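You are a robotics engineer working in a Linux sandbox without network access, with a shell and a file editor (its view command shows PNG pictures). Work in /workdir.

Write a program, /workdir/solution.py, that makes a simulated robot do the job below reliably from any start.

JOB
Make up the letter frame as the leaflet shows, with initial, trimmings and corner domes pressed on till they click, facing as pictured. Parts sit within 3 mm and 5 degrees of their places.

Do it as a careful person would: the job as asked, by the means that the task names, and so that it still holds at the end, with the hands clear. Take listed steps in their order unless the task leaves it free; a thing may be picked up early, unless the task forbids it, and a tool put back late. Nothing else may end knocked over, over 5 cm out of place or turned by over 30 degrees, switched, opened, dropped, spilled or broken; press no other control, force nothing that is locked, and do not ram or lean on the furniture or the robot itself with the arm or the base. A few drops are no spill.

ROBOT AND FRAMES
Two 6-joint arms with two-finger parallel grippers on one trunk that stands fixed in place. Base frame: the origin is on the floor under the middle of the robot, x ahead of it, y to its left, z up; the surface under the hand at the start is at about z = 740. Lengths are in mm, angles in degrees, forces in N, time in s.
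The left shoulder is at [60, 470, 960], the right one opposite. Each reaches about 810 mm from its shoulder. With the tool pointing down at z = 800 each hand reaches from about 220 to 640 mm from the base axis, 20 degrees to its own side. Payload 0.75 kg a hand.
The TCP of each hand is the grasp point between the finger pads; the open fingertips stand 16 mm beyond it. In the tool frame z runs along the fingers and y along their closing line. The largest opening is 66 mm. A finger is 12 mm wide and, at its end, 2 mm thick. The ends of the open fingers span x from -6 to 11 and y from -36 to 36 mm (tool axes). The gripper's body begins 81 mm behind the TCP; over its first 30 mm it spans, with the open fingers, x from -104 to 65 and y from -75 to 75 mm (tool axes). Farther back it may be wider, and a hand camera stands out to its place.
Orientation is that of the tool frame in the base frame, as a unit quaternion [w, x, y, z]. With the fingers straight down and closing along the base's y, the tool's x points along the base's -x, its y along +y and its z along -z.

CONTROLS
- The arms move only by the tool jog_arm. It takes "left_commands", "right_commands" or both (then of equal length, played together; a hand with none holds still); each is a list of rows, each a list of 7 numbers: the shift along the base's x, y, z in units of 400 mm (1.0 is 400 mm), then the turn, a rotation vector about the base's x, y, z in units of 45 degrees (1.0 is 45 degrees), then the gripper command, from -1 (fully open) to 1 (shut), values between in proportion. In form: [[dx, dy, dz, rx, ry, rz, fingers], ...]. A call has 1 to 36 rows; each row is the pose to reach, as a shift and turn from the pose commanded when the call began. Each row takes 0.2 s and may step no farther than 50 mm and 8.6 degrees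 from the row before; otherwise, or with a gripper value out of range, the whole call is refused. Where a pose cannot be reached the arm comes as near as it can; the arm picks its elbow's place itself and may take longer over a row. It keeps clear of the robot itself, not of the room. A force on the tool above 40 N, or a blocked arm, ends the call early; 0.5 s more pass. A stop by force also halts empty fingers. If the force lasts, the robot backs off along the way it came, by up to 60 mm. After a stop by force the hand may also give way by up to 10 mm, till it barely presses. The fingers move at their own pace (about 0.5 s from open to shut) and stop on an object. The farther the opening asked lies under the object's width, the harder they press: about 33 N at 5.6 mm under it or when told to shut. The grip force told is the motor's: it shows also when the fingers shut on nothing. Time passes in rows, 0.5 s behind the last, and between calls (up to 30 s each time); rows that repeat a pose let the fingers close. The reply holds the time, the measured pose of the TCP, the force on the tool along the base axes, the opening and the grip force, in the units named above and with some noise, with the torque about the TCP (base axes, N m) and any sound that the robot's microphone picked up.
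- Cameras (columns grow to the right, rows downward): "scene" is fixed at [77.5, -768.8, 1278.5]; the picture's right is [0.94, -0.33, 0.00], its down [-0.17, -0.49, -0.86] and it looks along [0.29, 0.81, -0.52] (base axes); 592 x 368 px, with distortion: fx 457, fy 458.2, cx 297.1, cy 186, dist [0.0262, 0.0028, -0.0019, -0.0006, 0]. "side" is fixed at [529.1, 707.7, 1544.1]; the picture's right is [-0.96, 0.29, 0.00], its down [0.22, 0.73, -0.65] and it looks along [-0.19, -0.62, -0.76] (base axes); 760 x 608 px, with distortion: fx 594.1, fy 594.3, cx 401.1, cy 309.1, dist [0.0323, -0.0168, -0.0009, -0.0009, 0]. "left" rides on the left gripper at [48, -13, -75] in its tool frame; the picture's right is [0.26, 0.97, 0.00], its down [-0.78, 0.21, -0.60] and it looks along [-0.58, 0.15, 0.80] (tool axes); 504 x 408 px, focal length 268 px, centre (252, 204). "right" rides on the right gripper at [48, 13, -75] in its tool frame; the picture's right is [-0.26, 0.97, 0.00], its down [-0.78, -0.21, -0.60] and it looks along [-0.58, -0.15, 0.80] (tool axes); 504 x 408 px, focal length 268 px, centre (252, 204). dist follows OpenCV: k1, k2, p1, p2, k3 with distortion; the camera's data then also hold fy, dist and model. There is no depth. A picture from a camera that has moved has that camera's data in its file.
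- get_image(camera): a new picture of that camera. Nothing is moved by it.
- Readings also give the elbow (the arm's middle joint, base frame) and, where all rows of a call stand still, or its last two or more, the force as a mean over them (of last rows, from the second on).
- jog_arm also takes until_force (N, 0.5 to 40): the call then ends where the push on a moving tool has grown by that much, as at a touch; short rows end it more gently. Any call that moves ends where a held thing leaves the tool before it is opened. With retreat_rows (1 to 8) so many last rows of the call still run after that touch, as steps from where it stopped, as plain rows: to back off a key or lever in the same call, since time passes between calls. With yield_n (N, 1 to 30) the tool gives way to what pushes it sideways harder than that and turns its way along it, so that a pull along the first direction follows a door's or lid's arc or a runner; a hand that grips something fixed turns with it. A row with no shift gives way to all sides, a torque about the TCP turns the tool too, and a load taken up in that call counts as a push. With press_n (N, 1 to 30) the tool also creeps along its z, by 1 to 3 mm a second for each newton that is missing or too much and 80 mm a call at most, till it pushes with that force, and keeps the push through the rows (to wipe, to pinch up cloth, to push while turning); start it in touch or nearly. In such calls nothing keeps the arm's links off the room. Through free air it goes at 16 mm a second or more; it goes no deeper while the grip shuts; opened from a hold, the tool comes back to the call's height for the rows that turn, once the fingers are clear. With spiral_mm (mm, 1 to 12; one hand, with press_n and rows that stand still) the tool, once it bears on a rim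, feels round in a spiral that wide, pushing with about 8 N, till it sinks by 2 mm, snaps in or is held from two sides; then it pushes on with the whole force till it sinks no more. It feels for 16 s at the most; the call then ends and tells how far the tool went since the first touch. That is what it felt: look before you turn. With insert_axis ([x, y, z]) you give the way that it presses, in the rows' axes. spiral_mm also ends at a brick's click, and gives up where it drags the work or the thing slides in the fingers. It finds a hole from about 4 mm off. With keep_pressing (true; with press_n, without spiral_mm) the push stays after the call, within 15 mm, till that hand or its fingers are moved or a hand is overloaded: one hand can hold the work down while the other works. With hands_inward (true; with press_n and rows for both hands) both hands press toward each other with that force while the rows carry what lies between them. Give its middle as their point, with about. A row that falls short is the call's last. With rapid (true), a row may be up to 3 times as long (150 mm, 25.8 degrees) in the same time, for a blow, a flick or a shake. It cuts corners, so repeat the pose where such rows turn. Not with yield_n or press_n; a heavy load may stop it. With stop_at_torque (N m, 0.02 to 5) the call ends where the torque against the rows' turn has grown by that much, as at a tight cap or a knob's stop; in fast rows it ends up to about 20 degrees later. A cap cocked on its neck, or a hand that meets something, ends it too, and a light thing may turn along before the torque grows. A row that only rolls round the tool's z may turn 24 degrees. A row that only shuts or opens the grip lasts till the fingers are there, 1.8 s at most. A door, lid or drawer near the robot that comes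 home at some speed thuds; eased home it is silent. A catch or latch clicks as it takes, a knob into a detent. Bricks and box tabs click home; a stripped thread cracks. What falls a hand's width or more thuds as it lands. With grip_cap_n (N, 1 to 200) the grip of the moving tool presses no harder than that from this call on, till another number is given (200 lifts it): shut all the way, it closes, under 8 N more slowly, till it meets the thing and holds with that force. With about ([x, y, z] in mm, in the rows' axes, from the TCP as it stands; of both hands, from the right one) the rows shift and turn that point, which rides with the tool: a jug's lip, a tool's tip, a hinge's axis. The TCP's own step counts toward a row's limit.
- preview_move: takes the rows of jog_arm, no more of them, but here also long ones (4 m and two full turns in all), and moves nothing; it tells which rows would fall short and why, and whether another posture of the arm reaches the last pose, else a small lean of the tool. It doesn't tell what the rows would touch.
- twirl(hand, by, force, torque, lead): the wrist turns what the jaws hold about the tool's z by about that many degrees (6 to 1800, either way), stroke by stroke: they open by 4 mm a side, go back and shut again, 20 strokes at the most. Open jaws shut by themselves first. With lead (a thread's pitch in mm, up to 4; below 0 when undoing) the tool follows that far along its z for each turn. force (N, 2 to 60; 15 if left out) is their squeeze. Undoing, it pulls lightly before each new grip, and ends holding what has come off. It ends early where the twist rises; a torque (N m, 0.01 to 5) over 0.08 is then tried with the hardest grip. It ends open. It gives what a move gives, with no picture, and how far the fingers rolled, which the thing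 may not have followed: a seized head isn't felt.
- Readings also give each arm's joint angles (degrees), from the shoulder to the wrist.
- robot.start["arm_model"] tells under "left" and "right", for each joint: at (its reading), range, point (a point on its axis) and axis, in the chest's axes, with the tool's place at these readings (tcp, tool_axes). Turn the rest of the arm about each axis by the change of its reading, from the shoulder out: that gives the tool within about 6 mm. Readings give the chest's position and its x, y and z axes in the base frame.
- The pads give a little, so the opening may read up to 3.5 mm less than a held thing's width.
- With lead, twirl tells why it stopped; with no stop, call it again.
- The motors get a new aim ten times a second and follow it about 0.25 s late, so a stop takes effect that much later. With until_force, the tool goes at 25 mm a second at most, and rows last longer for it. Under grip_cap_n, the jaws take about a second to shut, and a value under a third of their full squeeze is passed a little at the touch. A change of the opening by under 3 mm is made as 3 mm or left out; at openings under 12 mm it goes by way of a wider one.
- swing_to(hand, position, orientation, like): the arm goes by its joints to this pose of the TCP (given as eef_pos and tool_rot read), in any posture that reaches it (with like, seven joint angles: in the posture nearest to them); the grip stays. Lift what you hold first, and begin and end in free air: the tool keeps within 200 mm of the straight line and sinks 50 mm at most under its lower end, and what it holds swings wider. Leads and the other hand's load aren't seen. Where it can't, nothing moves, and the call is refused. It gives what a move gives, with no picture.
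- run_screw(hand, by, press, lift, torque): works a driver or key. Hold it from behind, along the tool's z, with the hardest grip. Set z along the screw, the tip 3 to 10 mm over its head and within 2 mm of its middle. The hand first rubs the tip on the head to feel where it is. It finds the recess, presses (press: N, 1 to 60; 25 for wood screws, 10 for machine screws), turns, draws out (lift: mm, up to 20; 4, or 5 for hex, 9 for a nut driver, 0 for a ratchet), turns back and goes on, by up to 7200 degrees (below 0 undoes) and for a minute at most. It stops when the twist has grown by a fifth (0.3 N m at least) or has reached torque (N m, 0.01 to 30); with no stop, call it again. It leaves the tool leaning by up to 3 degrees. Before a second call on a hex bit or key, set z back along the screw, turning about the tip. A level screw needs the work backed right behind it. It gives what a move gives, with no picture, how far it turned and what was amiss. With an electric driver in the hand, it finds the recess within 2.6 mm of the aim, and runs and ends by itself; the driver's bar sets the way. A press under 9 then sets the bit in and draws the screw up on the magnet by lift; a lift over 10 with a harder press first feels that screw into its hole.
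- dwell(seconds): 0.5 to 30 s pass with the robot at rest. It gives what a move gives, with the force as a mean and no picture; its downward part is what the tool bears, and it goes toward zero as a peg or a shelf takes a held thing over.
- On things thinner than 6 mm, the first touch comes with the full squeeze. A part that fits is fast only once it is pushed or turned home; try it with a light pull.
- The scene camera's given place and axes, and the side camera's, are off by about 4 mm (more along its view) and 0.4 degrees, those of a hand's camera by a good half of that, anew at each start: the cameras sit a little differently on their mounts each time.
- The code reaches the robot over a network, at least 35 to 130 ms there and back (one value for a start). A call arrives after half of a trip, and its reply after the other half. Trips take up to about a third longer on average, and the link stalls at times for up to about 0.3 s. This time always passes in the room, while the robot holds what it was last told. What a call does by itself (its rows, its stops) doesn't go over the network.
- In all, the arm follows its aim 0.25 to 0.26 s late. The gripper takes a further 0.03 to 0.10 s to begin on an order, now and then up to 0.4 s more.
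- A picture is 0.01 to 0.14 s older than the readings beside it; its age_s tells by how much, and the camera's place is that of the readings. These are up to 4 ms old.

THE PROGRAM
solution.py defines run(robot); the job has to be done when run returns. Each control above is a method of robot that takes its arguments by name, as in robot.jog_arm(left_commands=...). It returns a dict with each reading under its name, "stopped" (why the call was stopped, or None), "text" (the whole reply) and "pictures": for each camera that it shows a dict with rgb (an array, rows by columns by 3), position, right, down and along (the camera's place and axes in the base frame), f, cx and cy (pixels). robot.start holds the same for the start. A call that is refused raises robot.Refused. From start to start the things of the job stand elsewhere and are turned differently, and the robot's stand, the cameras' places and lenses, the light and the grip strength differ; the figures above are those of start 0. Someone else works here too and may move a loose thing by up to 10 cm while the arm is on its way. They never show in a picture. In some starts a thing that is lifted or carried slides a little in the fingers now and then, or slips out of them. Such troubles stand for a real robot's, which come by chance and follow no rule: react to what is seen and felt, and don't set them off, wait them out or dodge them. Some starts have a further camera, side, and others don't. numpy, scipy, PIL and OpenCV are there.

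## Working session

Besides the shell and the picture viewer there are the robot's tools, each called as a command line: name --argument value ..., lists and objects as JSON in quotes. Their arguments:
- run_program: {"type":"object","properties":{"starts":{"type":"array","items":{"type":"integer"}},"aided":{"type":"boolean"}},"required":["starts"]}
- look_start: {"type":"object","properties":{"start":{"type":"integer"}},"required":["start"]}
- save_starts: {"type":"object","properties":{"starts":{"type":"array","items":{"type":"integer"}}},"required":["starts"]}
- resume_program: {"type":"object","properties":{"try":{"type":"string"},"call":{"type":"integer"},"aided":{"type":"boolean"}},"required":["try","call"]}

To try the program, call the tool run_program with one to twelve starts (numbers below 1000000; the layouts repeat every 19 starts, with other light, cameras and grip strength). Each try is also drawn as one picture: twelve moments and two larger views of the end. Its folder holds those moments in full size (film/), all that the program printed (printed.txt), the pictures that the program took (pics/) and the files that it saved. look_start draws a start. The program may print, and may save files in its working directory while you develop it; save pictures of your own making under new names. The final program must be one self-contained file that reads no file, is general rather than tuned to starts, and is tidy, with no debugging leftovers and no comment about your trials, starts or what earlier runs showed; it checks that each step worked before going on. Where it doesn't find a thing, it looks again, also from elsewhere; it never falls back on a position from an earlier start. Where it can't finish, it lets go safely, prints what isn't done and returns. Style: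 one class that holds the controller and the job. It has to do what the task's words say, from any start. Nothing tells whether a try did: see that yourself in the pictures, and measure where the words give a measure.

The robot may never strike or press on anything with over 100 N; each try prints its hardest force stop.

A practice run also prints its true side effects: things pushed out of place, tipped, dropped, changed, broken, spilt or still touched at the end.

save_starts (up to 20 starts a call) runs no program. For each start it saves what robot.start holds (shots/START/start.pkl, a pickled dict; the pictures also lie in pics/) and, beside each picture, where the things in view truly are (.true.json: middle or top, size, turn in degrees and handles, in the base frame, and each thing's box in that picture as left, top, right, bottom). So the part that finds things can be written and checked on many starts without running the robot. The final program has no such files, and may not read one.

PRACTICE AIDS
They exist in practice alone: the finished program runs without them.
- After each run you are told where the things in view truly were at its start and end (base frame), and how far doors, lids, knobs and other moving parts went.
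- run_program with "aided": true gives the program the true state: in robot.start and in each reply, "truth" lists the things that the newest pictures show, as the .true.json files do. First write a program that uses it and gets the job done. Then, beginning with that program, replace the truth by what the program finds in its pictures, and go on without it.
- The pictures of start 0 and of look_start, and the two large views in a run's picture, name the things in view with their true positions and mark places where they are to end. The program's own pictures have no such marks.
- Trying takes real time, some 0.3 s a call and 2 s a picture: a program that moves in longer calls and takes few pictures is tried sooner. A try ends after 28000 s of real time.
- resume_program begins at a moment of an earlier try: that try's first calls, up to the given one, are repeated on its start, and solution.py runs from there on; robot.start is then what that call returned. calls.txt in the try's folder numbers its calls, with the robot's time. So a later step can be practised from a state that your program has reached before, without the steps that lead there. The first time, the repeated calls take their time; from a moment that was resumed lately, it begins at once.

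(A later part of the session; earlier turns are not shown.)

```bash
cd /workdir; cat src/c_vision.py
```

```text
# ---------------------------------------------------------------- pictures

def make_view(picture, pose=None, mount=None, opening=None):
    """A picture with its camera; for a hand camera, also where the fingers hide the scene."""
    if pose is None:
        pose = shift(*picture['position'])
        pose[:3, :3] = np.array([picture[axis] for axis in ('right', 'down', 'along')]).T
    light = cv2.GaussianBlur(np.float32(picture['rgb'] / 255) ** 2.2, (0, 0), .6)
    view = Record(light=light, image=255 * light ** (1 / 2.2), pose=pose, focal=picture['f'],
                  centre=np.array([picture['cx'], picture['cy']]) - .5,
                  clear=np.zeros(light.shape[:2], np.uint8))
    view.clear[2:-2, 2:-2] = 1
    if mount is not None:
        mounted = Record(**{**vars(view), 'pose': mount})
        for side in (1, -1):
            points = finger_points(opening, side)
            for piece in (points[:-12], points[-18:]):
                hull = cv2.convexHull(np.int32(project(mounted, piece).round()))
                cv2.fillConvexPoly(view.clear, hull, 0)
                cv2.polylines(view.clear, [hull], True, 0, 7)
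    return view


def project(view, points):
    local = (points - view.pose[..., None, :3, 3]) @ view.pose[..., :3, :3]
    return local[..., :2] / np.maximum(local[..., 2:], 2) * view.focal + view.centre


def on_plane(view, pixels, height):
    rays = np.c_[(pixels - view.centre) / view.focal, np.ones(len(pixels))] @ view.pose[:3, :3].T
    return view.pose[:3, 3] + rays * (height - view.pose[2, 3]) / np.minimum(rays[:, 2:], -1e-3)


def sample(image, pixels):
    pixels = np.float32(pixels)
    values = cv2.remap(image, pixels[None] if pixels.ndim == 2 else pixels, None, cv2.INTER_LINEAR)
    return values[0] if pixels.ndim == 2 else values


def overhead(view, corner, cells, pitch):
    """The picture laid on a level plane, rows along x and columns along y, and what shows of it."""
    grid = np.moveaxis(np.mgrid[:cells[0], :cells[1], :1][..., 0], 0, -1) * pitch + corner
    pixels = project(view, grid)
    return sample(view.image, pixels), sample(view.clear, pixels) > 0


def greenness(image):
    """Hardly changed by shade, or by warm or cool light."""
    return np.log(image + 4) @ [-1, 2, -1]


def board_in(view):
    """Pose of the green patch that is most like the board in size, and how far off that size is."""
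    corner, pitch = np.array([200, -450, BOARD_TOP]), 3.
    image, shown = overhead(view, corner, (200, 300), pitch)
    green = cv2.morphologyEx(np.uint8((greenness(image) > .4) & shown), cv2.MORPH_OPEN, np.ones((3, 3)))
    best = (np.inf, None)
    for outline in cv2.findContours(green, cv2.RETR_EXTERNAL, cv2.CHAIN_APPROX_NONE)[0]:
        middle, size, angle = cv2.minAreaRect(outline[:, 0, ::-1].astype(np.float32))
        misfit = abs(np.sort(size)[::-1] * pitch / BOARD_SIZE - 1).sum()
        misfit += abs(cv2.contourArea(outline) * pitch ** 2 / np.prod(BOARD_SIZE) - 1)
        if misfit < best[0]:
            x, y = corner[:2] + np.array(middle) * pitch
            best = (misfit, flat(x, y, BOARD_TOP, wrapped(angle, 90) - 90))
    return best


def peg_spots(view):
    """Middles of the small wooden spots that lie wholly on green."""
    red = np.log((view.image[..., 0] + 4) / (view.image[..., 1] + 4))
    around = (cv2.medianBlur(np.uint8(np.clip(128 + 200 * red, 0, 255)), 31) - 128.) / 200
    green = greenness(view.image) > .35
    count, labels, boxes, _ = cv2.connectedComponentsWithStats(np.uint8(red - around > .17))
    spots = []
    for label, (x, y, width, height, area) in enumerate(boxes):
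        box = np.s_[y - 3:y + height + 3, x - 3:x + width + 3]
        if not (10 < area < 500 and area > .4 * width * height and min(x, y) >= 3
                and view.clear[box].all()):
            continue
        spot = np.uint8(labels[box] == label)
        near, inner, outer = (cv2.dilate(spot, np.ones((size, size))) for size in (3, 5, 7))
        ring = outer > inner
        low, high = np.median(red[box][ring]), np.percentile(red[box][spot > 0], 70)
        if green[box][ring].mean() > .95 and red[box][ring].max() < low + .6 * (high - low):
            weight = np.clip(((red[box] - low) / (high - low) - .2) / .6, 0, 1) * near
            spots.append((np.mgrid[box] * weight).sum((1, 2))[::-1] / weight.sum())
    return np.array(spots).reshape(-1, 2)


def match_pegs(view, board, doubt):
    """Pairs the spots with the pegs by their pattern; gives peg numbers and pixels."""
    pixels = peg_spots(view)
    seen = on_plane(view, pixels, board[2, 3] + 4)[:, :2] @ [1, 1j]
    known = moved(board, PEGS)[:, :2] @ [1, 1j]
    pairs = np.argwhere(abs(seen[:, None] - known) < doubt)
    best, numbers, good = 0, np.zeros(len(seen), int), np.zeros(len(seen), bool)
    for (i, a), (j, b) in product(pairs, pairs):
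        scale = (known[a] - known[b]) / (seen[i] - seen[j]) if i < j else 0
        if abs(scale - 1) < .3:
            gaps = abs((known[a] + scale * (seen - seen[i]))[:, None] - known)
            score = np.maximum(0, 1 - gaps.min(1) / 8).sum()
            if score > best:
                best, numbers, good = score, gaps.argmin(1), gaps.min(1) < 8
    return numbers[good], pixels[good]



def outlines(view, shape, pose):
    """Closed loops of model points that together bound a shape's silhouette."""
    hulls = [cv2.convexHull(np.float32(project(view, moved(pose, solid))), returnPoints=False)[:, 0]
             for solid in shape.solids]
    return [solid[hull] for solid, hull in zip(shape.solids, hulls)] + shape.sheets


def silhouette(view, shape, pose):
    mask = np.zeros_like(view.clear)
    for loop in outlines(view, shape, pose):
        cv2.fillPoly(mask, [np.int32(16 * project(view, moved(pose, loop)))], 1, shift=4)
    return mask


def contour(view, shape, pose):
    """Model points where the picture should have an edge, and the edges' normals there."""
    mask, bounds, result = silhouette(view, shape, pose), outlines(view, shape, pose), []
    for number, loop in enumerate(bounds + shape.marks):
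        loop = np.vstack([loop, loop[0]])
        way = np.r_[0, np.cumsum(norm(np.diff(loop, axis=0), axis=1))]
        stations = np.linspace(0, way[-1], int(way[-1]) + 2)
        points = np.stack([np.interp(stations, way, column) for column in loop.T], -1)
        tangents = np.diff(project(view, moved(pose, points)), axis=0)
        normals = tangents[:, ::-1] * [1, -1] / (norm(tangents, axis=1, keepdims=True) + 1e-9)
        points = np.stack([np.interp(stations[1:] - stations[1] / 2, way, column) for column in loop.T], -1)
        pixels = project(view, moved(pose, points))
        inner = sample(mask, pixels + 1.8 * normals) & sample(mask, pixels - 1.8 * normals)
        shown = (sample(view.clear, pixels) > 0) & ((inner == 0) | (number >= len(bounds)))
        result.append(np.c_[points, normals][shown])
    return np.hsplit(np.vstack(result), [3])


def colour_change(ratios):
    """Size of a relative change, in which hue counts for more than shade."""
    shade = ratios.mean(-1)
    return np.hypot(shade, 3 * norm(ratios - shade[..., None], axis=-1))


def edges_across(view, pixels, normals, reach):
    """Places and weights of the changes of colour along the normals through some pixels."""
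    offsets = np.arange(-reach - 1, reach + 1.1, .5)
    line = pixels[:, None] + normals[:, None] * offsets[:, None]
    beside = .8 * normals[:, None, ::-1] * [1, -1]
    profile = sample(view.light, line + beside) + sample(view.light, line - beside)
    change = profile[:, 2:] - profile[:, :-2]
    strength = colour_change(change / (profile.mean(1, keepdims=True) + .01))
    contrast = colour_change(change / (profile[:, 2:] + profile[:, :-2] + .02))
    before, here, after = strength[:, :-2], strength[:, 1:-1], strength[:, 2:]
    peak = (here >= before) & (here > after) & (sample(view.clear, line)[:, 2:-2] > 0)
    places = offsets[2:-2] + peak * .25 * (after - before) / (2 * here - before - after + 1e-9)
    return places, peak * (contrast ** 2 / (contrast ** 2 + .1 ** 2))[:, 1:-1]


def fit_outline(view, shape, pose, spread, frame=None, blurs=(4, 3, 2, 1.3, .9, .7)):
    """Moves a shape onto the picture's edges; gives its pose and the share of its outline found.

    The spread tells how far it may shift and turn along the axes of a frame, or along its own.
    """
    frame = pose if frame is None else frame
    relative, step, spread = inverse(frame) @ pose, np.zeros(6), np.array(spread, float)
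    for blur in blurs:
        poses = np.array([frame @ screw(step + probe) @ relative for probe in .1 * np.eye(7, 6, -1)])
        points, normals = contour(view, shape, poses[0])
        if len(points) < 12:
            return pose, 0.
        pixels = project(view, moved(poses, points))
        rates = ((pixels[1:] - pixels[0]) * normals).sum(-1).T / .1 * spread
        places, weights = edges_across(view, pixels[0], normals, np.ceil(2.5 * blur))
        change = np.zeros(6)
        for _ in range(3):
            likely = weights * np.exp(-.5 * ((places - (rates @ change)[:, None]) / blur) ** 2)
            trust = 3 / (1 + len(points) / 100) / (likely.sum(1) + .15)
            change = np.linalg.solve(rates.T * (trust * likely.sum(1)) @ rates + np.eye(6),
                                     rates.T @ (trust * (likely * places).sum(1)) - step / spread)
        step = step + change * spread
    return frame @ screw(step) @ relative, likely.max(1).mean()


def tints_of(image, green):
    """Red and blue against green, and brightness, each set against the board's colour."""
    return (np.log(image + 4) - np.log(green + 4)) @ np.array([[1, 0, 0], [-1, -1, 1], [0, 1, 0]])


def balanced(tints, shown):
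    """Takes out a picture's own exposure and cast, going by the board, table and tray in it."""
    gaps = (tints[shown][::7, None] - BACKGROUNDS).reshape(-1, 3)
    gaps = gaps[norm(gaps * [1, 1, .12], axis=1) < .07]
    return tints - np.median(gaps, 0) if len(gaps) > 50 else tints


def likeness(tints, kind):
    return np.exp(-.5 * (((tints - kind.tint) / kind.leeway) ** 2).sum(-1))


def mosaic(views, corner, cells, pitch):
    """Tints of the table from above, each cell from the view that shows it best."""
    best, tints = np.zeros(cells), np.full((*cells, 3), 9.)
    grid = np.moveaxis(np.mgrid[:cells[0], :cells[1]], 0, -1) * pitch + corner
    for view in views:
        image, shown = overhead(view, np.r_[corner, BOARD_TOP + 6], cells, pitch)
        height = view.pose[2, 3] - BOARD_TOP
        quality = shown * height / (height ** 2 + ((grid - view.pose[:2, 3]) ** 2).sum(-1))
        tints[quality > best] = balanced(tints_of(image, view.green), shown)[quality > best]
        best = np.maximum(best, quality)
    return Record(tints=tints, corner=corner, pitch=pitch, grid=grid, free=np.ones(cells, np.float32))


def paint(chart, corner, pitch, shape, pose, value=None):
    """Draws a shape from above on a chart of the table, with a value or else with its height."""
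    pieces = [moved(pose, piece) for piece in shape.solids + shape.sheets]
    for number in np.argsort([piece[:, 2].max() for piece in pieces]):
        cells = np.int32(16 * (pieces[number][:, 1::-1] - corner[::-1]) / pitch)
        outline = cv2.convexHull(cells) if number < len(shape.solids) else cells
        cv2.fillPoly(chart, [outline], pieces[number][:, 2].max() if value is None else value, shift=4)


def best_match(chart, kind, prior=1.):
    """Where a patch of a kind's colour and outline stands out most: its score, x, y and yaw."""
    like = np.float32(np.minimum(1.4 * likeness(chart.tints, kind), 1)) * chart.free
    half, best = int((kind.size / 2 + 12) / chart.pitch), (-1, 0, 0, 0)
    all_round = kind.grips and kind.grips[0][2] is ALL_ROUND
    for yaw in [0] if all_round else np.arange(0, kind.period, min(20, 600 / kind.size)):
        inside = np.zeros((2 * half + 1,) * 2, np.uint8)
        paint(inside, np.full(2, -half * chart.pitch), chart.pitch, kind.shape, turn(2, yaw), 1)
        distance = cv2.distanceTransform(1 - inside, cv2.DIST_L2, 3) * chart.pitch
        ring = (distance > 3) & (distance < 10)
        scores = cv2.filter2D(like, -1, inside / inside.sum() - ring / ring.sum(), borderType=cv2.BORDER_CONSTANT)
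        scores = scores * prior
        cell = np.unravel_index(scores.argmax(), scores.shape)
        best = max(best, (scores[cell], *(chart.corner + chart.pitch * np.array(cell)), yaw))
    return best


def strike_out(chart, shape, pose):
    taken = np.zeros_like(chart.free)
    paint(taken, chart.corner, chart.pitch, shape, pose, 1)
    chart.free *= 1 - cv2.dilate(taken, np.ones((5, 5)))


def read_letter(view, kind, pose):
    """Turns a bead's pose so that its letter stands upright; also gives how well the letter matches."""
    strokes = np.vstack([np.linspace(start, end, 20) for stroke in LETTERS[kind.letter]
                         for start, end in zip(stroke, stroke[1:])])
    face = np.vstack([circle(radius, 11, count=int(9 * radius)) for radius in np.arange(.4, 7, .6)])
    ink = np.exp(-(norm(face[:, None, :2] - strokes, axis=-1).min(1) / 1.1) ** 2)
    poses = pose @ turn(2, np.arange(360))
    shades = sample(view.image, project(view, moved(poses, face))).sum(-1)
    matches = (shades.mean(1, keepdims=True) - shades) @ ink / (len(ink) * ink.std() * shades.std(1) + 1e-6)
    return poses[matches.argmax()], matches.max()


def measure(view, kind, pose):
    """Fits a lying part whose place is known roughly and whose facing may be unknown."""
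    starts = [pose]
    if kind.name == 'card':
        starts = [pose @ flat(0, 0, z, yaw) for z in (0, RISER_TOP - TABLE_TOP) for yaw in (0, 180)]
    elif 'rose' in kind.name:
        starts = [pose @ turn(2, yaw) for yaw in range(0, 360, 18)]
    fits = [(*fit_outline(view, kind.shape, start, [5, 5, 1, .3, .3, 12]), start[2, 3]) for start in starts]
    pose, score, level = max(fits, key=lambda fit: fit[1])
    if kind.letter:
        pose, match = read_letter(view, kind, pose)
        score = min(score, 1.2 * match)
    return flat(*pose[:2, 3], level, yaw_of(pose)), score
```

```bash
cd /workdir; cat src/d_motion.py
```

```text
class FrameMaker:
    """Drives both arms, keeps track of the parts and does the job."""

    def __init__(self, robot):
        self.robot = robot
        self.now = robot.start
        self.errors = {hand: np.zeros(30) for hand in HANDS}
        self.aim = {hand: self.readings(hand) for hand in HANDS}
        self.drag = {hand: np.zeros(6) for hand in HANDS}
        self.opening = {hand: FULL_OPENING for hand in HANDS}
        self.green = {hand: None for hand in HANDS}
        self.open_view = {}
        self.active = None
        self.board = flat(500, 0, BOARD_TOP, -90)
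        self.tray = self.riser = None
        self.right_limit = -np.inf
        self.sightings = []
        self.parts = []
        self.held = None
        self.clicks = 0

    # ------------------------------------------------------------ moving the arms

    def readings(self, hand):
        """The joint angles, sharpened with the reading of the tool's pose."""
        joints = np.array(self.now[f'{hand}_joint angles'])[[0, 1, 3, 4, 5, 6]] * JOINT_SIGNS[hand]
        read = shift(*self.now[f'{hand}_eef_pos'])
        read[:3, :3] = Rotation.from_quat(np.roll(self.now[f'{hand}_tool_rot'], -1)).as_matrix()
        pose, rates = forward(hand, joints), jacobian(hand, joints)
        rows = np.vstack([np.radians(rates[:3]) / .07, rates[3:] / .08, np.eye(6) / .05])
        gaps = np.r_[(read - pose)[:3, 3] / .07, rotation_between(pose, read) / .08, np.zeros(6)]
        return joints + np.linalg.lstsq(rows, gaps, rcond=None)[0]

    def tool(self, hand, joints=None):
        """Where the tool truly is now, or would be at these readings."""
        joints = self.readings(hand) if joints is None else joints
        return forward(hand, joints + joint_error(hand, joints, self.errors[hand]))

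    def joints_for(self, hand, pose):
        """The readings at which the tool truly has this pose."""
        joints, errors = backward(hand, pose), self.errors[hand]
        return joints - joint_error(hand, joints - joint_error(hand, joints, errors), errors)

    def note(self, reply):
        self.now = reply
        heard = ' '.join(line for line in reply['text'].splitlines() if line.startswith('heard'))
        self.clicks += 'snap' in heard or 'click' in heard

    def swing(self, hand, joints):
        """Sets the command outright; rows can only move it from where it stands."""
        pose = forward(hand, joints)
        quaternion = np.roll(Rotation.from_matrix(pose[:3, :3]).as_quat(), 1)
        like = np.insert(joints * JOINT_SIGNS[hand], 2, 0)
        self.note(self.robot.swing_to(hand=hand, position=pose[:3, 3].tolist(),
                                      orientation=quaternion.tolist(), like=like.tolist()))
        self.aim[hand] = np.array(joints, float)

    def play(self, hand, path, opening=None, **options):
        """Commands the joints along a path; raises if the robot stops on the way."""
        if opening is not None:
            self.opening[hand] = float(np.clip(opening, 0, FULL_OPENING))
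        steps, last = [], self.aim[hand]
        for joints in path:
            before, after = forward(hand, last), forward(hand, joints)
            count = int(max(norm((after - before)[:3, 3]) / 40, norm(rotation_between(before, after)) / 7,
                            abs(joints - last).max() / 7)) + 1
            steps.extend(np.linspace(last, joints, count + 1)[1:])
            last = joints
        for first in range(0, len(steps), 36):
            chunk = np.array(steps[first:first + 36])
            origin, poses = forward(hand, self.aim[hand]), forward(hand, chunk)
            rows = np.c_[(poses - origin)[:, :3, 3] / 400, rotation_between(origin, poses) / 45,
                         np.full(len(chunk), 1 - 2 * self.opening[hand] / FULL_OPENING)]
            self.note(self.robot.jog_arm(**{f'{hand}_commands': rows.tolist()}, **options))
            self.aim[hand] = chunk[-1]
            if self.now['stopped']:
                self.aim[hand] = self.readings(hand)
                raise InterruptedError(f"the {hand} arm was stopped: {self.now['stopped']}")

    def set_fingers(self, hand, opening, **options):
        self.play(hand, [self.aim[hand]] * 6, opening, **options)

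    def floor_for_travel(self, points):
        """Least height for a travelling hand: over the table, the robot's stand and the next kit."""
        stand = np.clip(2 * (215 - points[..., 0]), 0, 65)
        neighbour = np.clip(2 * (self.right_limit + 25 - points[..., 1]), 0, 50)
        return self.board[2, 3] + CARRY_HEIGHT + np.maximum(stand, neighbour)

    def past_leaflet(self, points):
        """How far points lie beyond a plane in front of the leaflet, which leans back."""
        return points[..., 0] - self.board[0, 3] - 115 - .47 * (points[..., 2] - self.board[2, 3] + 8)

    def travel(self, hand, pose, opening=None):
        """Goes by the joints to a pose in free air, lifted and drawn back wherever it must be."""
        if self.active not in (None, hand):
            self.park(self.active)
        self.active = hand
        start, end = self.readings(hand), self.joints_for(hand, pose)
        path = np.linspace(start, end, int(abs(end - start).max() / 3.5) + 2)
        points = hand_points(hand, FULL_OPENING)
        if self.held and self.held.hand == hand:
            points = np.vstack([points, moved(self.held.pose, self.held.part.kind.corners)])
        for _ in range(3):
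            world = moved(self.tool(hand, path), points)
            detour = np.c_[-np.maximum(self.past_leaflet(world).max(1), 0), np.zeros(len(path)),
                           np.maximum((self.floor_for_travel(world) - world[..., 2]).max(1), 0)]
            path[:, :3] = arm_joints(hand, joint_frames(hand, path)[4][:, :3, 3] + detour)
        path = np.vstack([path, end, end])
        self.play(hand, path + play_of_joints(hand, path)[0], opening)
        middle, width = play_of_joints(hand, end)
        if (abs(self.readings(hand) - end) > width + 1).any():
            self.swing(hand, end + middle)

    def glide(self, hand, pose, step=15, opening=None):
        """Goes straight to a pose nearby, leading each joint by its friction."""
        start, joints = self.tool(hand), self.readings(hand)
        offset, rotation = (pose - start)[:3, 3], rotation_between(start, pose)
        count = int(max(norm(offset) / step, norm(rotation) / 5)) + 1
        path = []
        for share in np.arange(1, count + 1) / count:
            between = screw(np.r_[0, 0, 0, rotation * share]) @ start
            between[:3, 3] = start[:3, 3] + offset * share
            target = self.joints_for(hand, between)
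            self.drag[hand] = np.clip((target - joints) * count / .1, -1, 1)
            middle, width = play_of_joints(hand, target)
            lead = middle + self.drag[hand] * width
            path += [target + lead] if path else [joints + lead, target + lead]
            joints = target
        self.play(hand, path + path[-1:], opening)

    def rise(self, hand, height, step=8):
        self.glide(hand, shift(z=height) @ self.tool(hand), step)

    def nudge(self, hand, step):
        """Turns joints by a small step, first taking up the friction of those that reverse."""
        drag, width = np.sign(step), play_of_joints(hand, self.aim[hand])[1]
        self.play(hand, [self.aim[hand] + step + (drag - self.drag[hand]) * width] * 2)
        self.drag[hand] = drag

    def settle(self, hand, point, goal, tolerance, headroom=0):
        """Brings a tool point to a goal or, with headroom, on to the shoulder's arc above it."""
        for _ in range(12):
            rates = np.radians(jacobian(hand, self.readings(hand), point)[:3, :3])
            level = rates - np.outer(rates[:, 1], rates[2] / rates[2, 1])
            gap = goal - spot_of(self.tool(hand), point)
            aside = norm(gap - rates[:, 1] * gap[2] / rates[2, 1])
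            if aside < tolerance and (headroom or abs(gap[2]) < .7):
                break
            step = np.clip(np.linalg.solve(rates, gap), -2, 2)
            step[norm(level * step, axis=0) < .6 * tolerance] = 0
            climb = gap[2] - rates[2, 2] * step[2]
            if headroom:
                climb = climb + headroom + 1.5 if -climb < headroom else 0
            step[1] = climb / rates[2, 1] if abs(climb) > .5 else 0
            self.nudge(hand, np.r_[.85 * step, 0, 0, 0])
        return aside

    def lower_onto(self, hand, pose, point):
        """Brings the tool down to a pose with one of its points exactly in place; the shoulder goes last."""
        goal = spot_of(pose, point)
        outward = (goal - SHOULDER[hand])[:2]
        self.glide(hand, shift(z=9) @ pose, 8)
        self.glide(hand, shift(*1.5 * outward / norm(outward), 5) @ pose, 4)
        self.settle(hand, point, goal, .4, headroom=2)
        rate = np.radians(jacobian(hand, self.readings(hand), point)[2, 1])
        self.nudge(hand, np.array([0, (goal - spot_of(self.tool(hand), point))[2] / rate, 0, 0, 0, 0]))

    def bear_down(self, hand, point, forces, floor):
        """Pushes a tool point straight down with each force in turn, following what gives way.

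        A force is given with the height that the point must have come under before it is used.
        Ends at a click or at the floor, eases off, and gives the height that was reached.
        """
        rest, clicks, top = self.aim[hand], self.clicks, spot_of(self.tool(hand), point)[2]
        rates = jacobian(hand, self.readings(hand), point)
        down = np.degrees(np.linalg.solve(rates, [0, 0, -1, 0, 0, 0]))
        lead = (np.clip(down / .02, -1, 1) - self.drag[hand]) * play_of_joints(hand, rest)[1]

        def command(force):
            sunk = max(top - height, 0)
            return rest + down * sunk + lead * min(sunk / 3, 1) - force * rates[2] / STIFFNESS

        height = top
        for force, entry in forces:
            moving = height < entry
            while moving and self.clicks == clicks and height > floor and self.now[f'{hand}_ft_force'][2] < 35:
                self.play(hand, [command(force)] * 2)
                before, height = height, spot_of(self.tool(hand), point)[2]
                moving = before - height > .6
        self.play(hand, [command(0), command(-4)])
        return height

    def park(self, hand):
        self.travel(hand, shift(290, 400 * SIDE[hand], 900) @ pointing(-10 * SIDE[hand], 0))
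        self.active = None

    def look(self, hand):
        """A picture from the hand's camera, taken once the arm has come to rest."""
        for _ in range(8):
            before = self.readings(hand)
            self.note(self.robot.dwell(seconds=.5))
            if abs(self.readings(hand) - before).max() < .15:
                break
        picture = self.robot.get_image(camera=hand)['pictures'][hand]
        mount = camera_mount(hand, self.errors[hand])
        view = make_view(picture, self.tool(hand) @ mount, mount, self.now[f'{hand}_gripper_width'])
        view.green = self.green[hand]
        return view

    # ------------------------------------------------------------ calibration

    def find_board(self):
        """Finds the board roughly, with a fixed camera or else from above with a hand."""
        found = []
        for camera in self.robot.start['pictures']:
            if camera not in HANDS:
                found.append(board_in(make_view(self.robot.get_image(camera=camera)['pictures'][camera])))
        for hand, x in product(HANDS, (440, 360, 500)):
            if found and min(misfit for misfit, _ in found) < .3:
                break
            self.travel(hand, shift(x, 100 * SIDE[hand], 950) @ pointing(-45 * SIDE[hand], 0))
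            found.append(board_in(self.look(hand)))
            self.park(hand)
        misfit, board = min(found, key=lambda pair: pair[0])
        if misfit > 1:
            raise RuntimeError('the board was not found')
        self.board = board

    def calibration_poses(self, hand, view):
        """Poses that show many pegs, each as unlike those before it as can be; the highest first."""
        x, y, z, heading, tilt = np.array(list(product(
            range(-150, 31, 45), range(-60, 151, 42), (55, 100), range(-180, 180, 20), (0, 20, 40)))).T
        middle = self.board[:3, 3]
        poses = shift(middle[0] + x, middle[1] + y * SIDE[hand], middle[2] + z) @ pointing(heading, tilt)
        joints = backward(hand, poses)
        world = moved(poses, hand_points(hand, FULL_OPENING))
        free = (self.past_leaflet(world).max(1) < -20) & (world[..., 2] > self.floor_for_travel(world)).all(1)
        cameras = Record(**{**vars(view), 'pose': poses @ CAMERA_MOUNT[hand]})
        pegs = moved(self.board, PEGS)
        rays = cameras.pose[:, None, :3, 3] - pegs
        shown = sample(cv2.erode(view.clear, np.ones((15, 15))), project(cameras, pegs)) > 0
        shown = (shown & (rays[..., 2] > .42 * norm(rays, axis=-1))).sum(1)
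        usable = free & (strain(joints) < 2) & (shown >= 7)
        poses, joints = poses[usable], joints[usable] * [2, 2, 1, .7, 1, .7]
        chosen = np.argmax((shown + z / 20 - tilt / 10)[usable])
        distance = np.full(len(poses), np.inf)
        while distance[chosen] > 0:
            yield poses[chosen]
            distance = np.minimum(distance, norm(joints - joints[chosen], axis=1))
            chosen = distance.argmax()

    def calibrate(self, hand):
        """Learns an arm's joint errors and its camera's mount from pictures of the pegs."""
        self.open_view[hand], good, greens = self.look(hand), 0, []
        for tries, pose in enumerate(self.calibration_poses(hand, self.open_view[hand])):
            if good >= 12 or tries >= 26:
                break
            self.travel(hand, pose)
            view = self.look(hand)
            numbers, pixels = match_pegs(view, self.board, 60 if good < 3 else 25)
            if len(set(numbers)) >= (5 if good else 7):
                self.sightings.append(Record(hand=hand, joints=self.readings(hand), numbers=numbers,
                                             pixels=pixels, focal=view.focal, centre=view.centre))
                self.adjust_calibration()
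                good = sum(seen.hand == hand for seen in self.sightings)
                felt = project(view, moved(self.board, np.vstack([circle(30, 0), circle(60, 0)])))
                greens.extend(sample(view.image, felt)[sample(view.clear, felt) > 0])
        if good < 6:
            raise RuntimeError(f'the {hand} camera does not make out the pegs')
        self.green[hand] = np.median(greens, 0)

    def adjust_calibration(self):
        """Fits both arms and the board to all sightings; drops one that doesn't agree."""
        x, y, z = self.board[:3, 3]
        start = np.r_[self.errors['left'], self.errors['right'], x, y, z, yaw_of(self.board)]

        def misses(values):
            pegs, result = moved(flat(*values[60:]), PEGS), {}
            for hand, errors in zip(HANDS, values[:60].reshape(2, 30)):
                own = [index for index, seen in enumerate(self.sightings) if seen.hand == hand]
                joints = np.reshape([self.sightings[index].joints for index in own], (-1, 6))
                for index, pose in zip(own, camera_pose(hand, joints, errors)):
                    seen = self.sightings[index]
                    result[index] = project(Record(pose=pose, **vars(seen)), pegs[seen.numbers]) - seen.pixels
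            return [result[index].ravel() for index in sorted(result)]

        def residuals(values, softness):
            miss = np.concatenate(misses(values)) / .35
            return np.r_[miss / (1 + softness * miss ** 2) ** .25,
                         values[:60] / np.tile(ERROR_SPREAD, 2), (values[62] - BOARD_TOP) / .3]

        values = least_squares(residuals, start, args=(0,), max_nfev=6).x
        values = least_squares(residuals, values, args=(.25,), max_nfev=12).x
        misfits = [np.percentile(abs(miss), 70) for miss in misses(values)]
        if max(misfits) > 2.5:
            del self.sightings[int(np.argmax(misfits))]
            values = least_squares(residuals, start, args=(.25,)).x if self.sightings else start
        self.errors = dict(zip(HANDS, values[:60].reshape(2, 30)))
        self.board = flat(*values[60:])

    def prepare(self):
        for hand in HANDS:
            pose = shift(290, 400 * SIDE[hand], 940) @ pointing(-10 * SIDE[hand], 0)
            self.swing(hand, backward(hand, pose))
        self.find_board()
        for hand in HANDS:
            self.calibrate(hand)
```

```bash
cd /workdir; cat src/e_job.py
```

```text
    # ------------------------------------------------------------ finding the parts

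    def look_at(self, points, distance, hands=HANDS, headings=range(0, 360, 15)):
        """A picture of some points, from as steeply above and with as little strain as can be."""
        heading, tilt = np.array(list(product(headings, range(-15, 50, 10)))).T
        middle, choices = points.mean(0), []
        for hand in hands:
            centre = spot_of(CAMERA_MOUNT[hand], distance * np.array([0, -.366, .93]))
            poses = shift(*middle) @ turn(2, heading) @ turn(1, 180 - tilt) @ shift(*-centre)
            lowest = moved(poses, hand_points(hand, FULL_OPENING))
            poses = shift(z=np.maximum((self.floor_for_travel(lowest) - lowest[..., 2]).max(1), 0)) @ poses
            cameras = Record(**{**vars(self.open_view[hand]), 'pose': poses @ CAMERA_MOUNT[hand]})
            shown = sample(cv2.erode(cameras.clear, np.ones((21, 21))), project(cameras, points)).mean(1)
            beyond = self.past_leaflet(moved(poses, hand_points(hand, FULL_OPENING))).max(1)
            costs = (strain(backward(hand, poses)) + 15 * (1 - shown) + ((tilt + 10) / 25) ** 2
                     + np.maximum(beyond, 0) / 3 + (hand != self.active))
            choices.append((costs.min(), hand, poses[costs.argmin()]))
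        _, hand, pose = min(choices, key=lambda choice: choice[0])
        self.travel(hand, pose, FULL_OPENING)
        return self.look(hand)

    def level_at(self, x, y):
        """Height of the board, the tray's floor or the table at a spot."""
        for pose, half in ((self.board, np.array(BOARD_SIZE) / 2), (self.tray, TRAY.corners.max(0)[:2])):
            if (abs(spot_of(inverse(pose), (x, y, 0))[:2]) < half).all():
                return pose[2, 3]
        return TABLE_TOP

    def plausible(self, chart, kind):
        """Weights for where a kind may lie: left of the next kit, and small parts mostly in the tray."""
        x, y = np.moveaxis(chart.grid, -1, 0)
        weights = np.float32(y > self.right_limit)
        if kind.size < 60:
            weights *= .6 * (x < self.board[0, 3] + 120)
            paint(weights, chart.corner, chart.pitch, TRAY.shape, self.tray, 1)
        return weights

    def survey(self):
        """Looks the whole table over and finds every part that is not yet in its place."""
        wanted = [part for part in self.parts if not part.done]
        for attempt in range(3):
            views = []
            for u, v in ((-350, -140), (-350, 50), (-110, -130), (110, -130), (300, -130), (300, 40), (0, 0)):
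                spot = spot_of(self.board, (u, v - 30 * attempt, 0))
                headings = np.arange(-20, 21, 10) - np.sign(spot[1]) * 25 * attempt
                views.append(self.look_at(moved(shift(*spot), circle(20, 0)), 320 - 30 * attempt, headings=headings))
            chart = mosaic(views, MAP_CORNER, tuple(MAP_SIZE // 2), 2.)
            if self.tray is None:
                _, x, y, yaw = best_match(chart, TRAY)
                self.tray = flat(x, y, TRAY_FLOOR, yaw)
                self.right_limit = moved(self.tray, TRAY_RIM.solids[0])[:, 1].min() - 10
            if self.share_out(chart, wanted):
                break

    def share_out(self, chart, wanted):
        """Gives each wanted part its best patch, the clearest first; tells whether all have one."""
        for part in self.parts:
            if part.done:
                strike_out(chart, part.kind.shape, part.pose)
        queue = [(np.inf, part) for part in wanted]
        while queue:
            _, part = queue.pop(0)
            score, x, y, yaw = best_match(chart, part.kind, self.plausible(chart, part.kind))
            evidence = score * np.sqrt(part.kind.size)
            if queue and evidence < queue[0][0]:
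                queue = [(min(bound, evidence) if other.kind is part.kind else bound, other) for bound, other in queue]
                queue = sorted([(evidence, part)] + queue, key=lambda entry: -entry[0])
            elif score > .13:
                part.pose = flat(x, y, self.level_at(x, y), yaw)
                strike_out(chart, part.kind.shape, part.pose)
            else:
                part.pose = None
        return all(part.pose is not None for part in wanted)

    def inspect(self, part):
        """Looks closely where a part is thought to lie; tells whether it was found and measured."""
        kind = part.kind
        for _ in range(3):
            if part.pose is None:
                break
            expected = part.pose[:2, 3]
            view = self.look_at(moved(part.pose, kind.corners), 130 + .6 * kind.size)
            reach = 110 + kind.size / 2
            chart = mosaic([view], expected - reach, (int(reach / .75),) * 2, 1.5)
            for other in self.parts:
                if other is not part and other.pose is not None:
                    strike_out(chart, other.kind.shape, other.pose)
            nearness = 1 - .3 * np.minimum(norm(chart.grid - expected, axis=-1) / 60, 1)
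            match, x, y, yaw = best_match(chart, kind, self.plausible(chart, kind) * nearness)
            pose, score = measure(view, kind, flat(x, y, self.level_at(x, y), yaw))
            self.trace('inspect', kind.name, match, score, pose[:3, 3], yaw_of(pose), pose[:2, 3] - expected)
            if match < .1:
                break
            part.pose = pose
            if norm(pose[:2, 3] - expected) < 20:
                return score > .5
        return False

    # ------------------------------------------------------------ choosing grips

    def fittings(self):
        """The pegs and pins of the board, and the parts that are in their places, in board axes."""
        pegs = [peg_shape(u, v, 11 if z > 5 else 7) for u, v, z in PEGS]
        pins = [peg_shape(u, v, 19, 2.5) for u, v in PINS]
        placed = [part for part in self.parts if part.done]
        return joined(pegs + pins + [part.kind.shape for part in placed],
                      [np.eye(4)] * len(pegs + pins) + [inverse(self.board) @ part.pose for part in placed])

    def relief(self, part):
        """Height charts of all but one part, widened a little and widened by a safe margin."""
        x, y = np.mgrid[:MAP_SIZE[0], :MAP_SIZE[1]] + MAP_CORNER[:, None, None]
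        leaflet = max(self.board[0, 3] + 122, moved(part.pose, part.kind.corners)[:, 0].max() + 25)
        chart = np.float32(TABLE_TOP + np.maximum.reduce([(x - leaflet) / .47, 100 * (x < 185),
                                                          85 * (y < self.right_limit - 10), 0 * x]))
        things = [(TRAY_RIM, self.tray), (TRAY.shape, self.tray), (HOLDERS, self.board), (BOARD, self.board),
                  (RISER, self.riser), (self.fittings(), self.board)]
        things += [(other.kind.shape, other.pose) for other in self.parts if other is not part and not other.done]
        for shape, pose in things:
            if pose is not None:
                paint(chart, MAP_CORNER, 1, shape, pose)
        return [cv2.dilate(chart, cv2.getStructuringElement(cv2.MORPH_ELLIPSE, (size, size))) for size in (3, 11)]

    def grips_for(self, part):
        """Tool poses in a part's axes, with their widths and what each costs in itself."""
        kind = part.kind
        u, v, width, heading, tilt = np.array([(*spot, width, heading, tilt) for spot, width, headings, tilts
                                               in kind.grips for heading, tilt in product(headings, tilts)]).T
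        clearance = max(kind.clearance, self.level_at(*part.pose[:2, 3]) - part.pose[2, 3] + .7)
        return Record(poses=shift(u, v, clearance + tip_drop(tilt)) @ pointing(heading, tilt), widths=width,
                      costs=(tilt / 30) ** 2 + (np.hypot(u, v) / 45) ** 2)

    def grip_costs(self, hand, grips, pose, relief, margin):
        """What each grip costs at a pose of the part, by the arm's strain and by what is in the way."""
        tools = pose @ grips.poses
        costs = np.maximum(strain(backward(hand, tools)), strain(backward(hand, shift(z=35) @ tools)))
        for width in set(grips.widths[costs < 100]):
            chosen = (costs < 100) & (grips.widths == width)
            points = hand_points(hand, min(width + margin, FULL_OPENING))
            world = moved(tools[chosen], points)
            heights = world[..., 2] - 10 * (points[:, 2] < -30)
            hard, soft = ((sample(chart, world[..., 1::-1] - MAP_CORNER[::-1]) - heights).max(1) for chart in relief)
            costs[chosen] += 100 * (hard > 1.5) + np.clip(soft - 1.5, 0, 2)
        return costs

    def best_move(self, grips, taking, setting):
        """The cheapest hand and grip, given their costs at both ends of a move."""
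        costs = np.array([taking[hand] + setting[hand] + grips.costs for hand in HANDS])
        side, number = np.unravel_index(costs.argmin(), costs.shape)
        return Record(cost=costs.min(), hand=HANDS[side], grip=grips.poses[number], width=grips.widths[number])

    def resting_places(self, part, relief):
        """Poses in which a part may be put down for a new grip: where it lies, or between the arms."""
        kind, spots = part.kind, [part.pose[:3, 3]]
        grid = moved(self.board, level_loop(list(product(range(-195, 196, 15), range(-200, 1, 10))), 0))
        grid[:, 2] = TABLE_TOP
        footprint = np.vstack([kind.corners * share for share in np.linspace(0, 1.1, 12)])
        footprint = np.unique(np.round(footprint[:, :2] / 4), axis=0) * 4
        yaws = yaw_of(self.board) + np.arange(0, kind.period or 1, 15 if kind.size > 50 else 30)
        taken = []
        for spot in spots + sorted(grid, key=lambda spot: np.hypot(spot[0] - 60, abs(spot[1]) + 470)):
            if len(taken) < 6 and all(norm(spot - other) > 28 for other in taken):
                poses = flat(*spot, yaws)
                under = sample(relief[1], moved(poses, level_loop(footprint, 0))[..., 1::-1] - MAP_CORNER[::-1])
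                free = under.max(1) < spot[2] + .5
                if free.any():
                    taken.append(spot)
                    yield from poses[free]

    def plan(self, part, place):
        """The next move: to the part's place if one grip serves for both ends, or else to a resting place."""
        kind, relief, grips = part.kind, self.relief(part), self.grips_for(part)

        def costs_at(pose, margin):
            return {hand: self.grip_costs(hand, grips, pose, relief, margin) for hand in HANDS}

        turns = range(0, 360, kind.period or 30)
        ends = [(turn(2, yaw), lean) for yaw in turns for lean in kind.leans]
        endings = [costs_at(self.board @ place @ turned @ shift(z=1.5 + abs(lean) / 5) @ turn(0, lean), 6)
                   for turned, lean in ends]

        def last_move(taking):
            moves = [self.best_move(grips, taking, setting) for setting in endings]
            for move, (turned, lean) in zip(moves, ends):
                move.cost += (lean / 4) ** 2
                move.place, move.lean, move.rest = place @ turned, lean, None
            return min(moves, key=lambda move: move.cost)

        taking = costs_at(part.pose, 14)
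        best, toll = last_move(taking), 4 + 4 * part.regrips
        for rest in self.resting_places(part, relief) if best.cost > toll + 1 else []:
            there = costs_at(rest, 14)
            move = self.best_move(grips, taking, there)
            move.cost, move.rest = move.cost + toll + last_move(there).cost, rest
            best = min(best, move, key=lambda move: move.cost)
        return best

    # ------------------------------------------------------------ handling

    def pick_up(self, part, move):
        """Grips a part and measures it in the fingers; tells whether the hand has it."""
        hand, kind = move.hand, part.kind
        opening = min(move.width + 14, FULL_OPENING)
        self.travel(hand, shift(z=33) @ part.pose @ move.grip, opening)
        view = self.look(hand)
        pose, score = fit_outline(view, kind.shape, part.pose, [3, 3, .7, .3, .3, 3 if kind.size > 40 else .01])
        self.trace('above', hand, score, (pose - part.pose)[:3, 3], wrapped(yaw_of(pose) - yaw_of(part.pose)))
        if score < .5 or norm((pose - part.pose)[:2, 3]) > 6:
            return False
        pose = flat(*pose[:2, 3], part.pose[2, 3], yaw_of(pose))
        rise = self.feel_level(hand, pose @ move.grip, self.level_at(*pose[:2, 3]), opening)
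        if abs(rise) > 5.5:
            self.rise(hand, 35)
            return False
        pose = fit_outline(view, kind.shape, shift(z=rise) @ pose, [2, 2, .05, .05, .05, 1 if kind.size > 40 else .01])[0]
        self.glide(hand, pose @ move.grip, 4)
        self.settle(hand, PINCH, spot_of(pose @ move.grip, PINCH), .6)
        self.set_fingers(hand, 0, grip_cap_n=kind.squeeze)
        width = self.now[f'{hand}_gripper_width']
        view = self.look(hand)
        gripped, score = self.lying_in_fingers(view, kind, pose)
        self.trace('shut', rise, width, score, spot_of(inverse(self.tool(hand) @ shift(*PINCH)), spot_of(gripped @ move.grip, PINCH)),
                   wrapped(yaw_of(gripped) - yaw_of(pose)))
        if abs(width - move.width) > 4 or score < .45:
            self.let_go(hand, opening)
            return False
        self.held = Record(hand=hand, part=part, pose=inverse(self.tool(hand)) @ gripped, opening=width + 6)
        self.held.seen = self.seen_in_fingers(view)[0]
        self.rise(hand, 12, 4)
        return True

    def feel_level(self, hand, tool, level, opening):
        """Touches the support with the open fingertips; gives how much higher it is than was thought."""
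        tips = np.vstack([finger_points(opening, side)[:6] for side in (1, -1)])
        lowest = moved(tool, tips)[:, 2]
        tip = tips[lowest < lowest.min() + .3].mean(0)
        self.lower_onto(hand, shift(z=level - lowest.min()) @ tool, tip)
        return self.bear_down(hand, tip, [(4, np.inf)], level - 7) - level

    def lying_in_fingers(self, view, kind, pose):
        turning = 8 if kind.period and not kind.letter else .01
        pose, score = fit_outline(view, kind.shape, pose, [3, 3, .1, .1, .1, turning])
        if kind.letter:
            upright, match = read_letter(view, kind, pose)
            if match > .5 and abs(wrapped(yaw_of(upright) - yaw_of(pose))) < 25:
                pose = upright
        return pose, score

    def seen_in_fingers(self, view):
        """The held part's pose in the tool, allowing for its sliding and turning between the pads."""
        tool = self.tool(self.held.hand)
        pose, score = fit_outline(view, self.held.part.kind.shape, tool @ self.held.pose,
                                  [2, .2, 1, .3, 4, .3], tool @ shift(*PINCH))
        return inverse(tool) @ pose, score

    def let_go(self, hand, opening):
        self.held = None
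        self.play(hand, [self.aim[hand]] * 4, opening)
        self.rise(hand, 35, 7)

    def put_down(self, pose):
        hand, part, in_tool = self.held.hand, self.held.part, self.held.pose
        tool, point = pose @ inverse(in_tool), in_tool[:3, 3]
        self.travel(hand, shift(z=30) @ tool)
        self.lower_onto(hand, shift(z=1) @ tool, point)
        self.bear_down(hand, point, [(3, np.inf)], pose[2, 3] - 6)
        part.pose, part.regrips = pose, part.regrips + 1
        self.let_go(hand, self.held.opening + 4)

    def find_place(self, view, place):
        """Where a place truly lies for this posture of the arm, by the pegs and parts around it."""
        fittings, goal = self.fittings(), self.board @ place
        board, score = fit_outline(view, fittings, self.board, [1.5, 1.5, 1, .25, .25, .3], goal, (3, 2, 1.3, .9, .7))
        board = board if score > .4 else self.board
        for solid in fittings.solids[:len(PEGS) + len(PINS)]:
            if norm(solid[:, :2].mean(0) - place[:2, 3]) < 1:
                peg = shape_of([np.c_[solid[:, :2], np.maximum(solid[:, 2], place[2, 3])]])
                closer, found = fit_outline(view, peg, board, [.7, .7, .01, .01, .01, .01], goal, (1.5, 1, .7))
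                self.trace('peg', found, (closer @ place - board @ place)[:2, 3])
                board = closer if found > .5 else board
        self.trace('scene', score, (board @ place - goal)[:3, 3], rotation_between(goal, board @ place))
        return board @ place

    def aim_held(self, move):
        """Hovers by the place and measures it and the held part; gives the place, or None if the part has slid."""
        held, hand = self.held, self.held.hand
        tool = self.board @ move.place @ turn(0, move.lean) @ inverse(held.pose)
        self.travel(hand, shift(z=38) @ tool)
        view = self.look(hand)
        seen, score = self.seen_in_fingers(view)
        slide = norm(spot_of(seen, (0, 0, 0)) - spot_of(held.seen, (0, 0, 0)))
        twist = norm(rotation_between(held.seen, seen))
        self.trace('hover', score, (seen - held.seen)[:3, 3], rotation_between(held.seen, seen), self.now[f'{hand}_gripper_width'])
        if score < .4 or slide > 3 or twist > 7:
            return None
        hidden = silhouette(view, held.part.kind.shape, self.tool(hand) @ held.pose)
        view.clear[cv2.dilate(hidden, np.ones((9, 9))) > 0] = 0
        return self.find_place(view, move.place)

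    def set_on_pegs(self, move):
        """Lowers the held part on to its pegs, feeling round if it misses; gives its pose once it is on."""
        hand, kind = self.held.hand, self.held.part.kind
        for along, across in SEARCH:
            goal = self.aim_held(move)
            if goal is None:
                break
            in_tool = self.held.pose
            tool = goal @ shift(z=kind.peg) @ turn(0, move.lean) @ inverse(in_tool)
            sideways = tool[:2, 1] / norm(tool[:2, 1])
            tool = shift(*across * sideways + along * sideways[::-1] * [1, -1]) @ tool
            self.lower_onto(hand, shift(z=-.5) @ tool, in_tool[:3, 3])
            entered = goal[2, 3] + kind.peg - 2.5
            forces = [(4, np.inf), (8, np.inf), (11, np.inf)] + [(15, entered), (19, entered)] * kind.clicks
            height = self.bear_down(hand, in_tool[:3, 3], forces, goal[2, 3] + (-2 if kind.clicks else 2))
            self.trace('set', along, across, height - goal[2, 3], self.clicks)
            if height < entered:
                return goal
            self.rise(hand, 12, 4)
        return None

    def press_home(self, part, forces):
        """Presses on a part's crown with the shut fingertips; gives how much too high it then stands."""
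        crown = spot_of(part.pose, part.kind.crown)
        heading, tilt = np.array(list(product(ALL_ROUND, range(0, 61, 5)))).T
        tips = finger_points(0, 1)[[0, 4]].mean(0)
        corner = np.where(tilt[:, None] > 3, finger_points(0, 1)[0], tips)
        grips = Record(poses=turn(2, heading) @ turn(1, 180 - tilt) @ shift(*-corner.T), widths=0 * tilt,
                       costs=(tilt / 25) ** 2)
        relief = self.relief(part)
        costs = {hand: self.grip_costs(hand, grips, shift(*crown), relief, 0) + 2 * (hand != self.active) for hand in HANDS}
        move = self.best_move(grips, costs, dict.fromkeys(HANDS, 0))
        hand, tool, point = move.hand, shift(*crown) @ move.grip, inverse(move.grip)[:3, 3]
        self.travel(hand, shift(z=30) @ tool, 20)
        view = self.look(hand)
        pose, score = fit_outline(view, part.kind.shape, part.pose, [2, 2, 1, .3, .3, .3])
        self.set_fingers(hand, 0, grip_cap_n=200)
        self.lower_onto(hand, shift(*(pose - part.pose)[:3, 3] * (score > .5)) @ shift(z=2) @ tool, point)
        height = self.bear_down(hand, point, [(force, np.inf) for force in forces], crown[2] - 4)
        self.rise(hand, 30)
        self.trace('pressed', hand, score, (pose - part.pose)[:3, 3], height - crown[2], self.clicks)
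        return height - crown[2]

    def install(self, part, move):
        """Sets the held part in its place and presses it home; tells whether that worked."""
        hand, kind, clicks = self.held.hand, part.kind, self.clicks
        goal = self.set_on_pegs(move)
        if goal is None:
            self.put_down(part.pose)
            return False
        self.let_go(hand, self.held.opening)
        part.pose = goal
        view = self.look(hand)
        pose, score = self.lying_in_fingers(view, kind, goal)
        self.trace('placed', score, (inverse(goal) @ pose)[:3, 3], wrapped(yaw_of(pose) - yaw_of(goal)))
        if kind.clicks and self.clicks == clicks:
            self.press_home(part, range(6, 37, 5))
        part.done = self.clicks > clicks or not kind.clicks
        if part.done:
            part.pose = self.board @ move.place
        return part.done

    def fit_part(self, name, place):
        """Does one step of the leaflet, trying again where something goes wrong."""
        for _ in range(10):
            left = [part for part in self.parts if part.kind.name == name and not part.done]
            part = min(left, key=lambda part: np.inf if part.pose is None
                       else norm((part.pose - self.board @ place)[:2, 3]))
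            try:
                if not self.inspect(part):
                    self.survey()
                    continue
                if part.pose[2, 3] == RISER_TOP:
                    self.riser = part.pose
                move = self.plan(part, place)
                self.trace('plan', move.hand, move.cost, 'tilt', 180 - slope_of(move.grip), 'lean', getattr(move, 'lean', 0),
                           'rest', None if move.rest is None else (move.rest[:3, 3], yaw_of(move.rest)))
                if move.cost > 100:
                    raise RuntimeError(f'no grip brings the {name} to its place')
                if not self.pick_up(part, move):
                    continue
                if move.rest is not None:
                    self.put_down(move.rest)
                elif self.install(part, move):
                    return
            except InterruptedError as stop:
                print(stop)
                self.let_go(self.active, self.now[f'{self.active}_gripper_width'] + 10)
        raise RuntimeError(f'the {name} would not go on')

    def trace(self, *values):
        pass

    def do_job(self):
        self.parts = [Record(kind=KINDS[name], pose=None, done=False, regrips=0) for name, *_ in STEPS]
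        try:
            self.prepare()
            self.survey()
            for name, *place in STEPS:
                self.fit_part(name, flat(*place))
        except (RuntimeError, InterruptedError, self.robot.Refused) as trouble:
            print('Stopped:', trouble)
        if self.active:
            self.park(self.active)
        missing = [part.kind.name for part in self.parts if not part.done]
        print('Not done: ' + ', '.join(missing) if missing else 'The frame is made up.')
```

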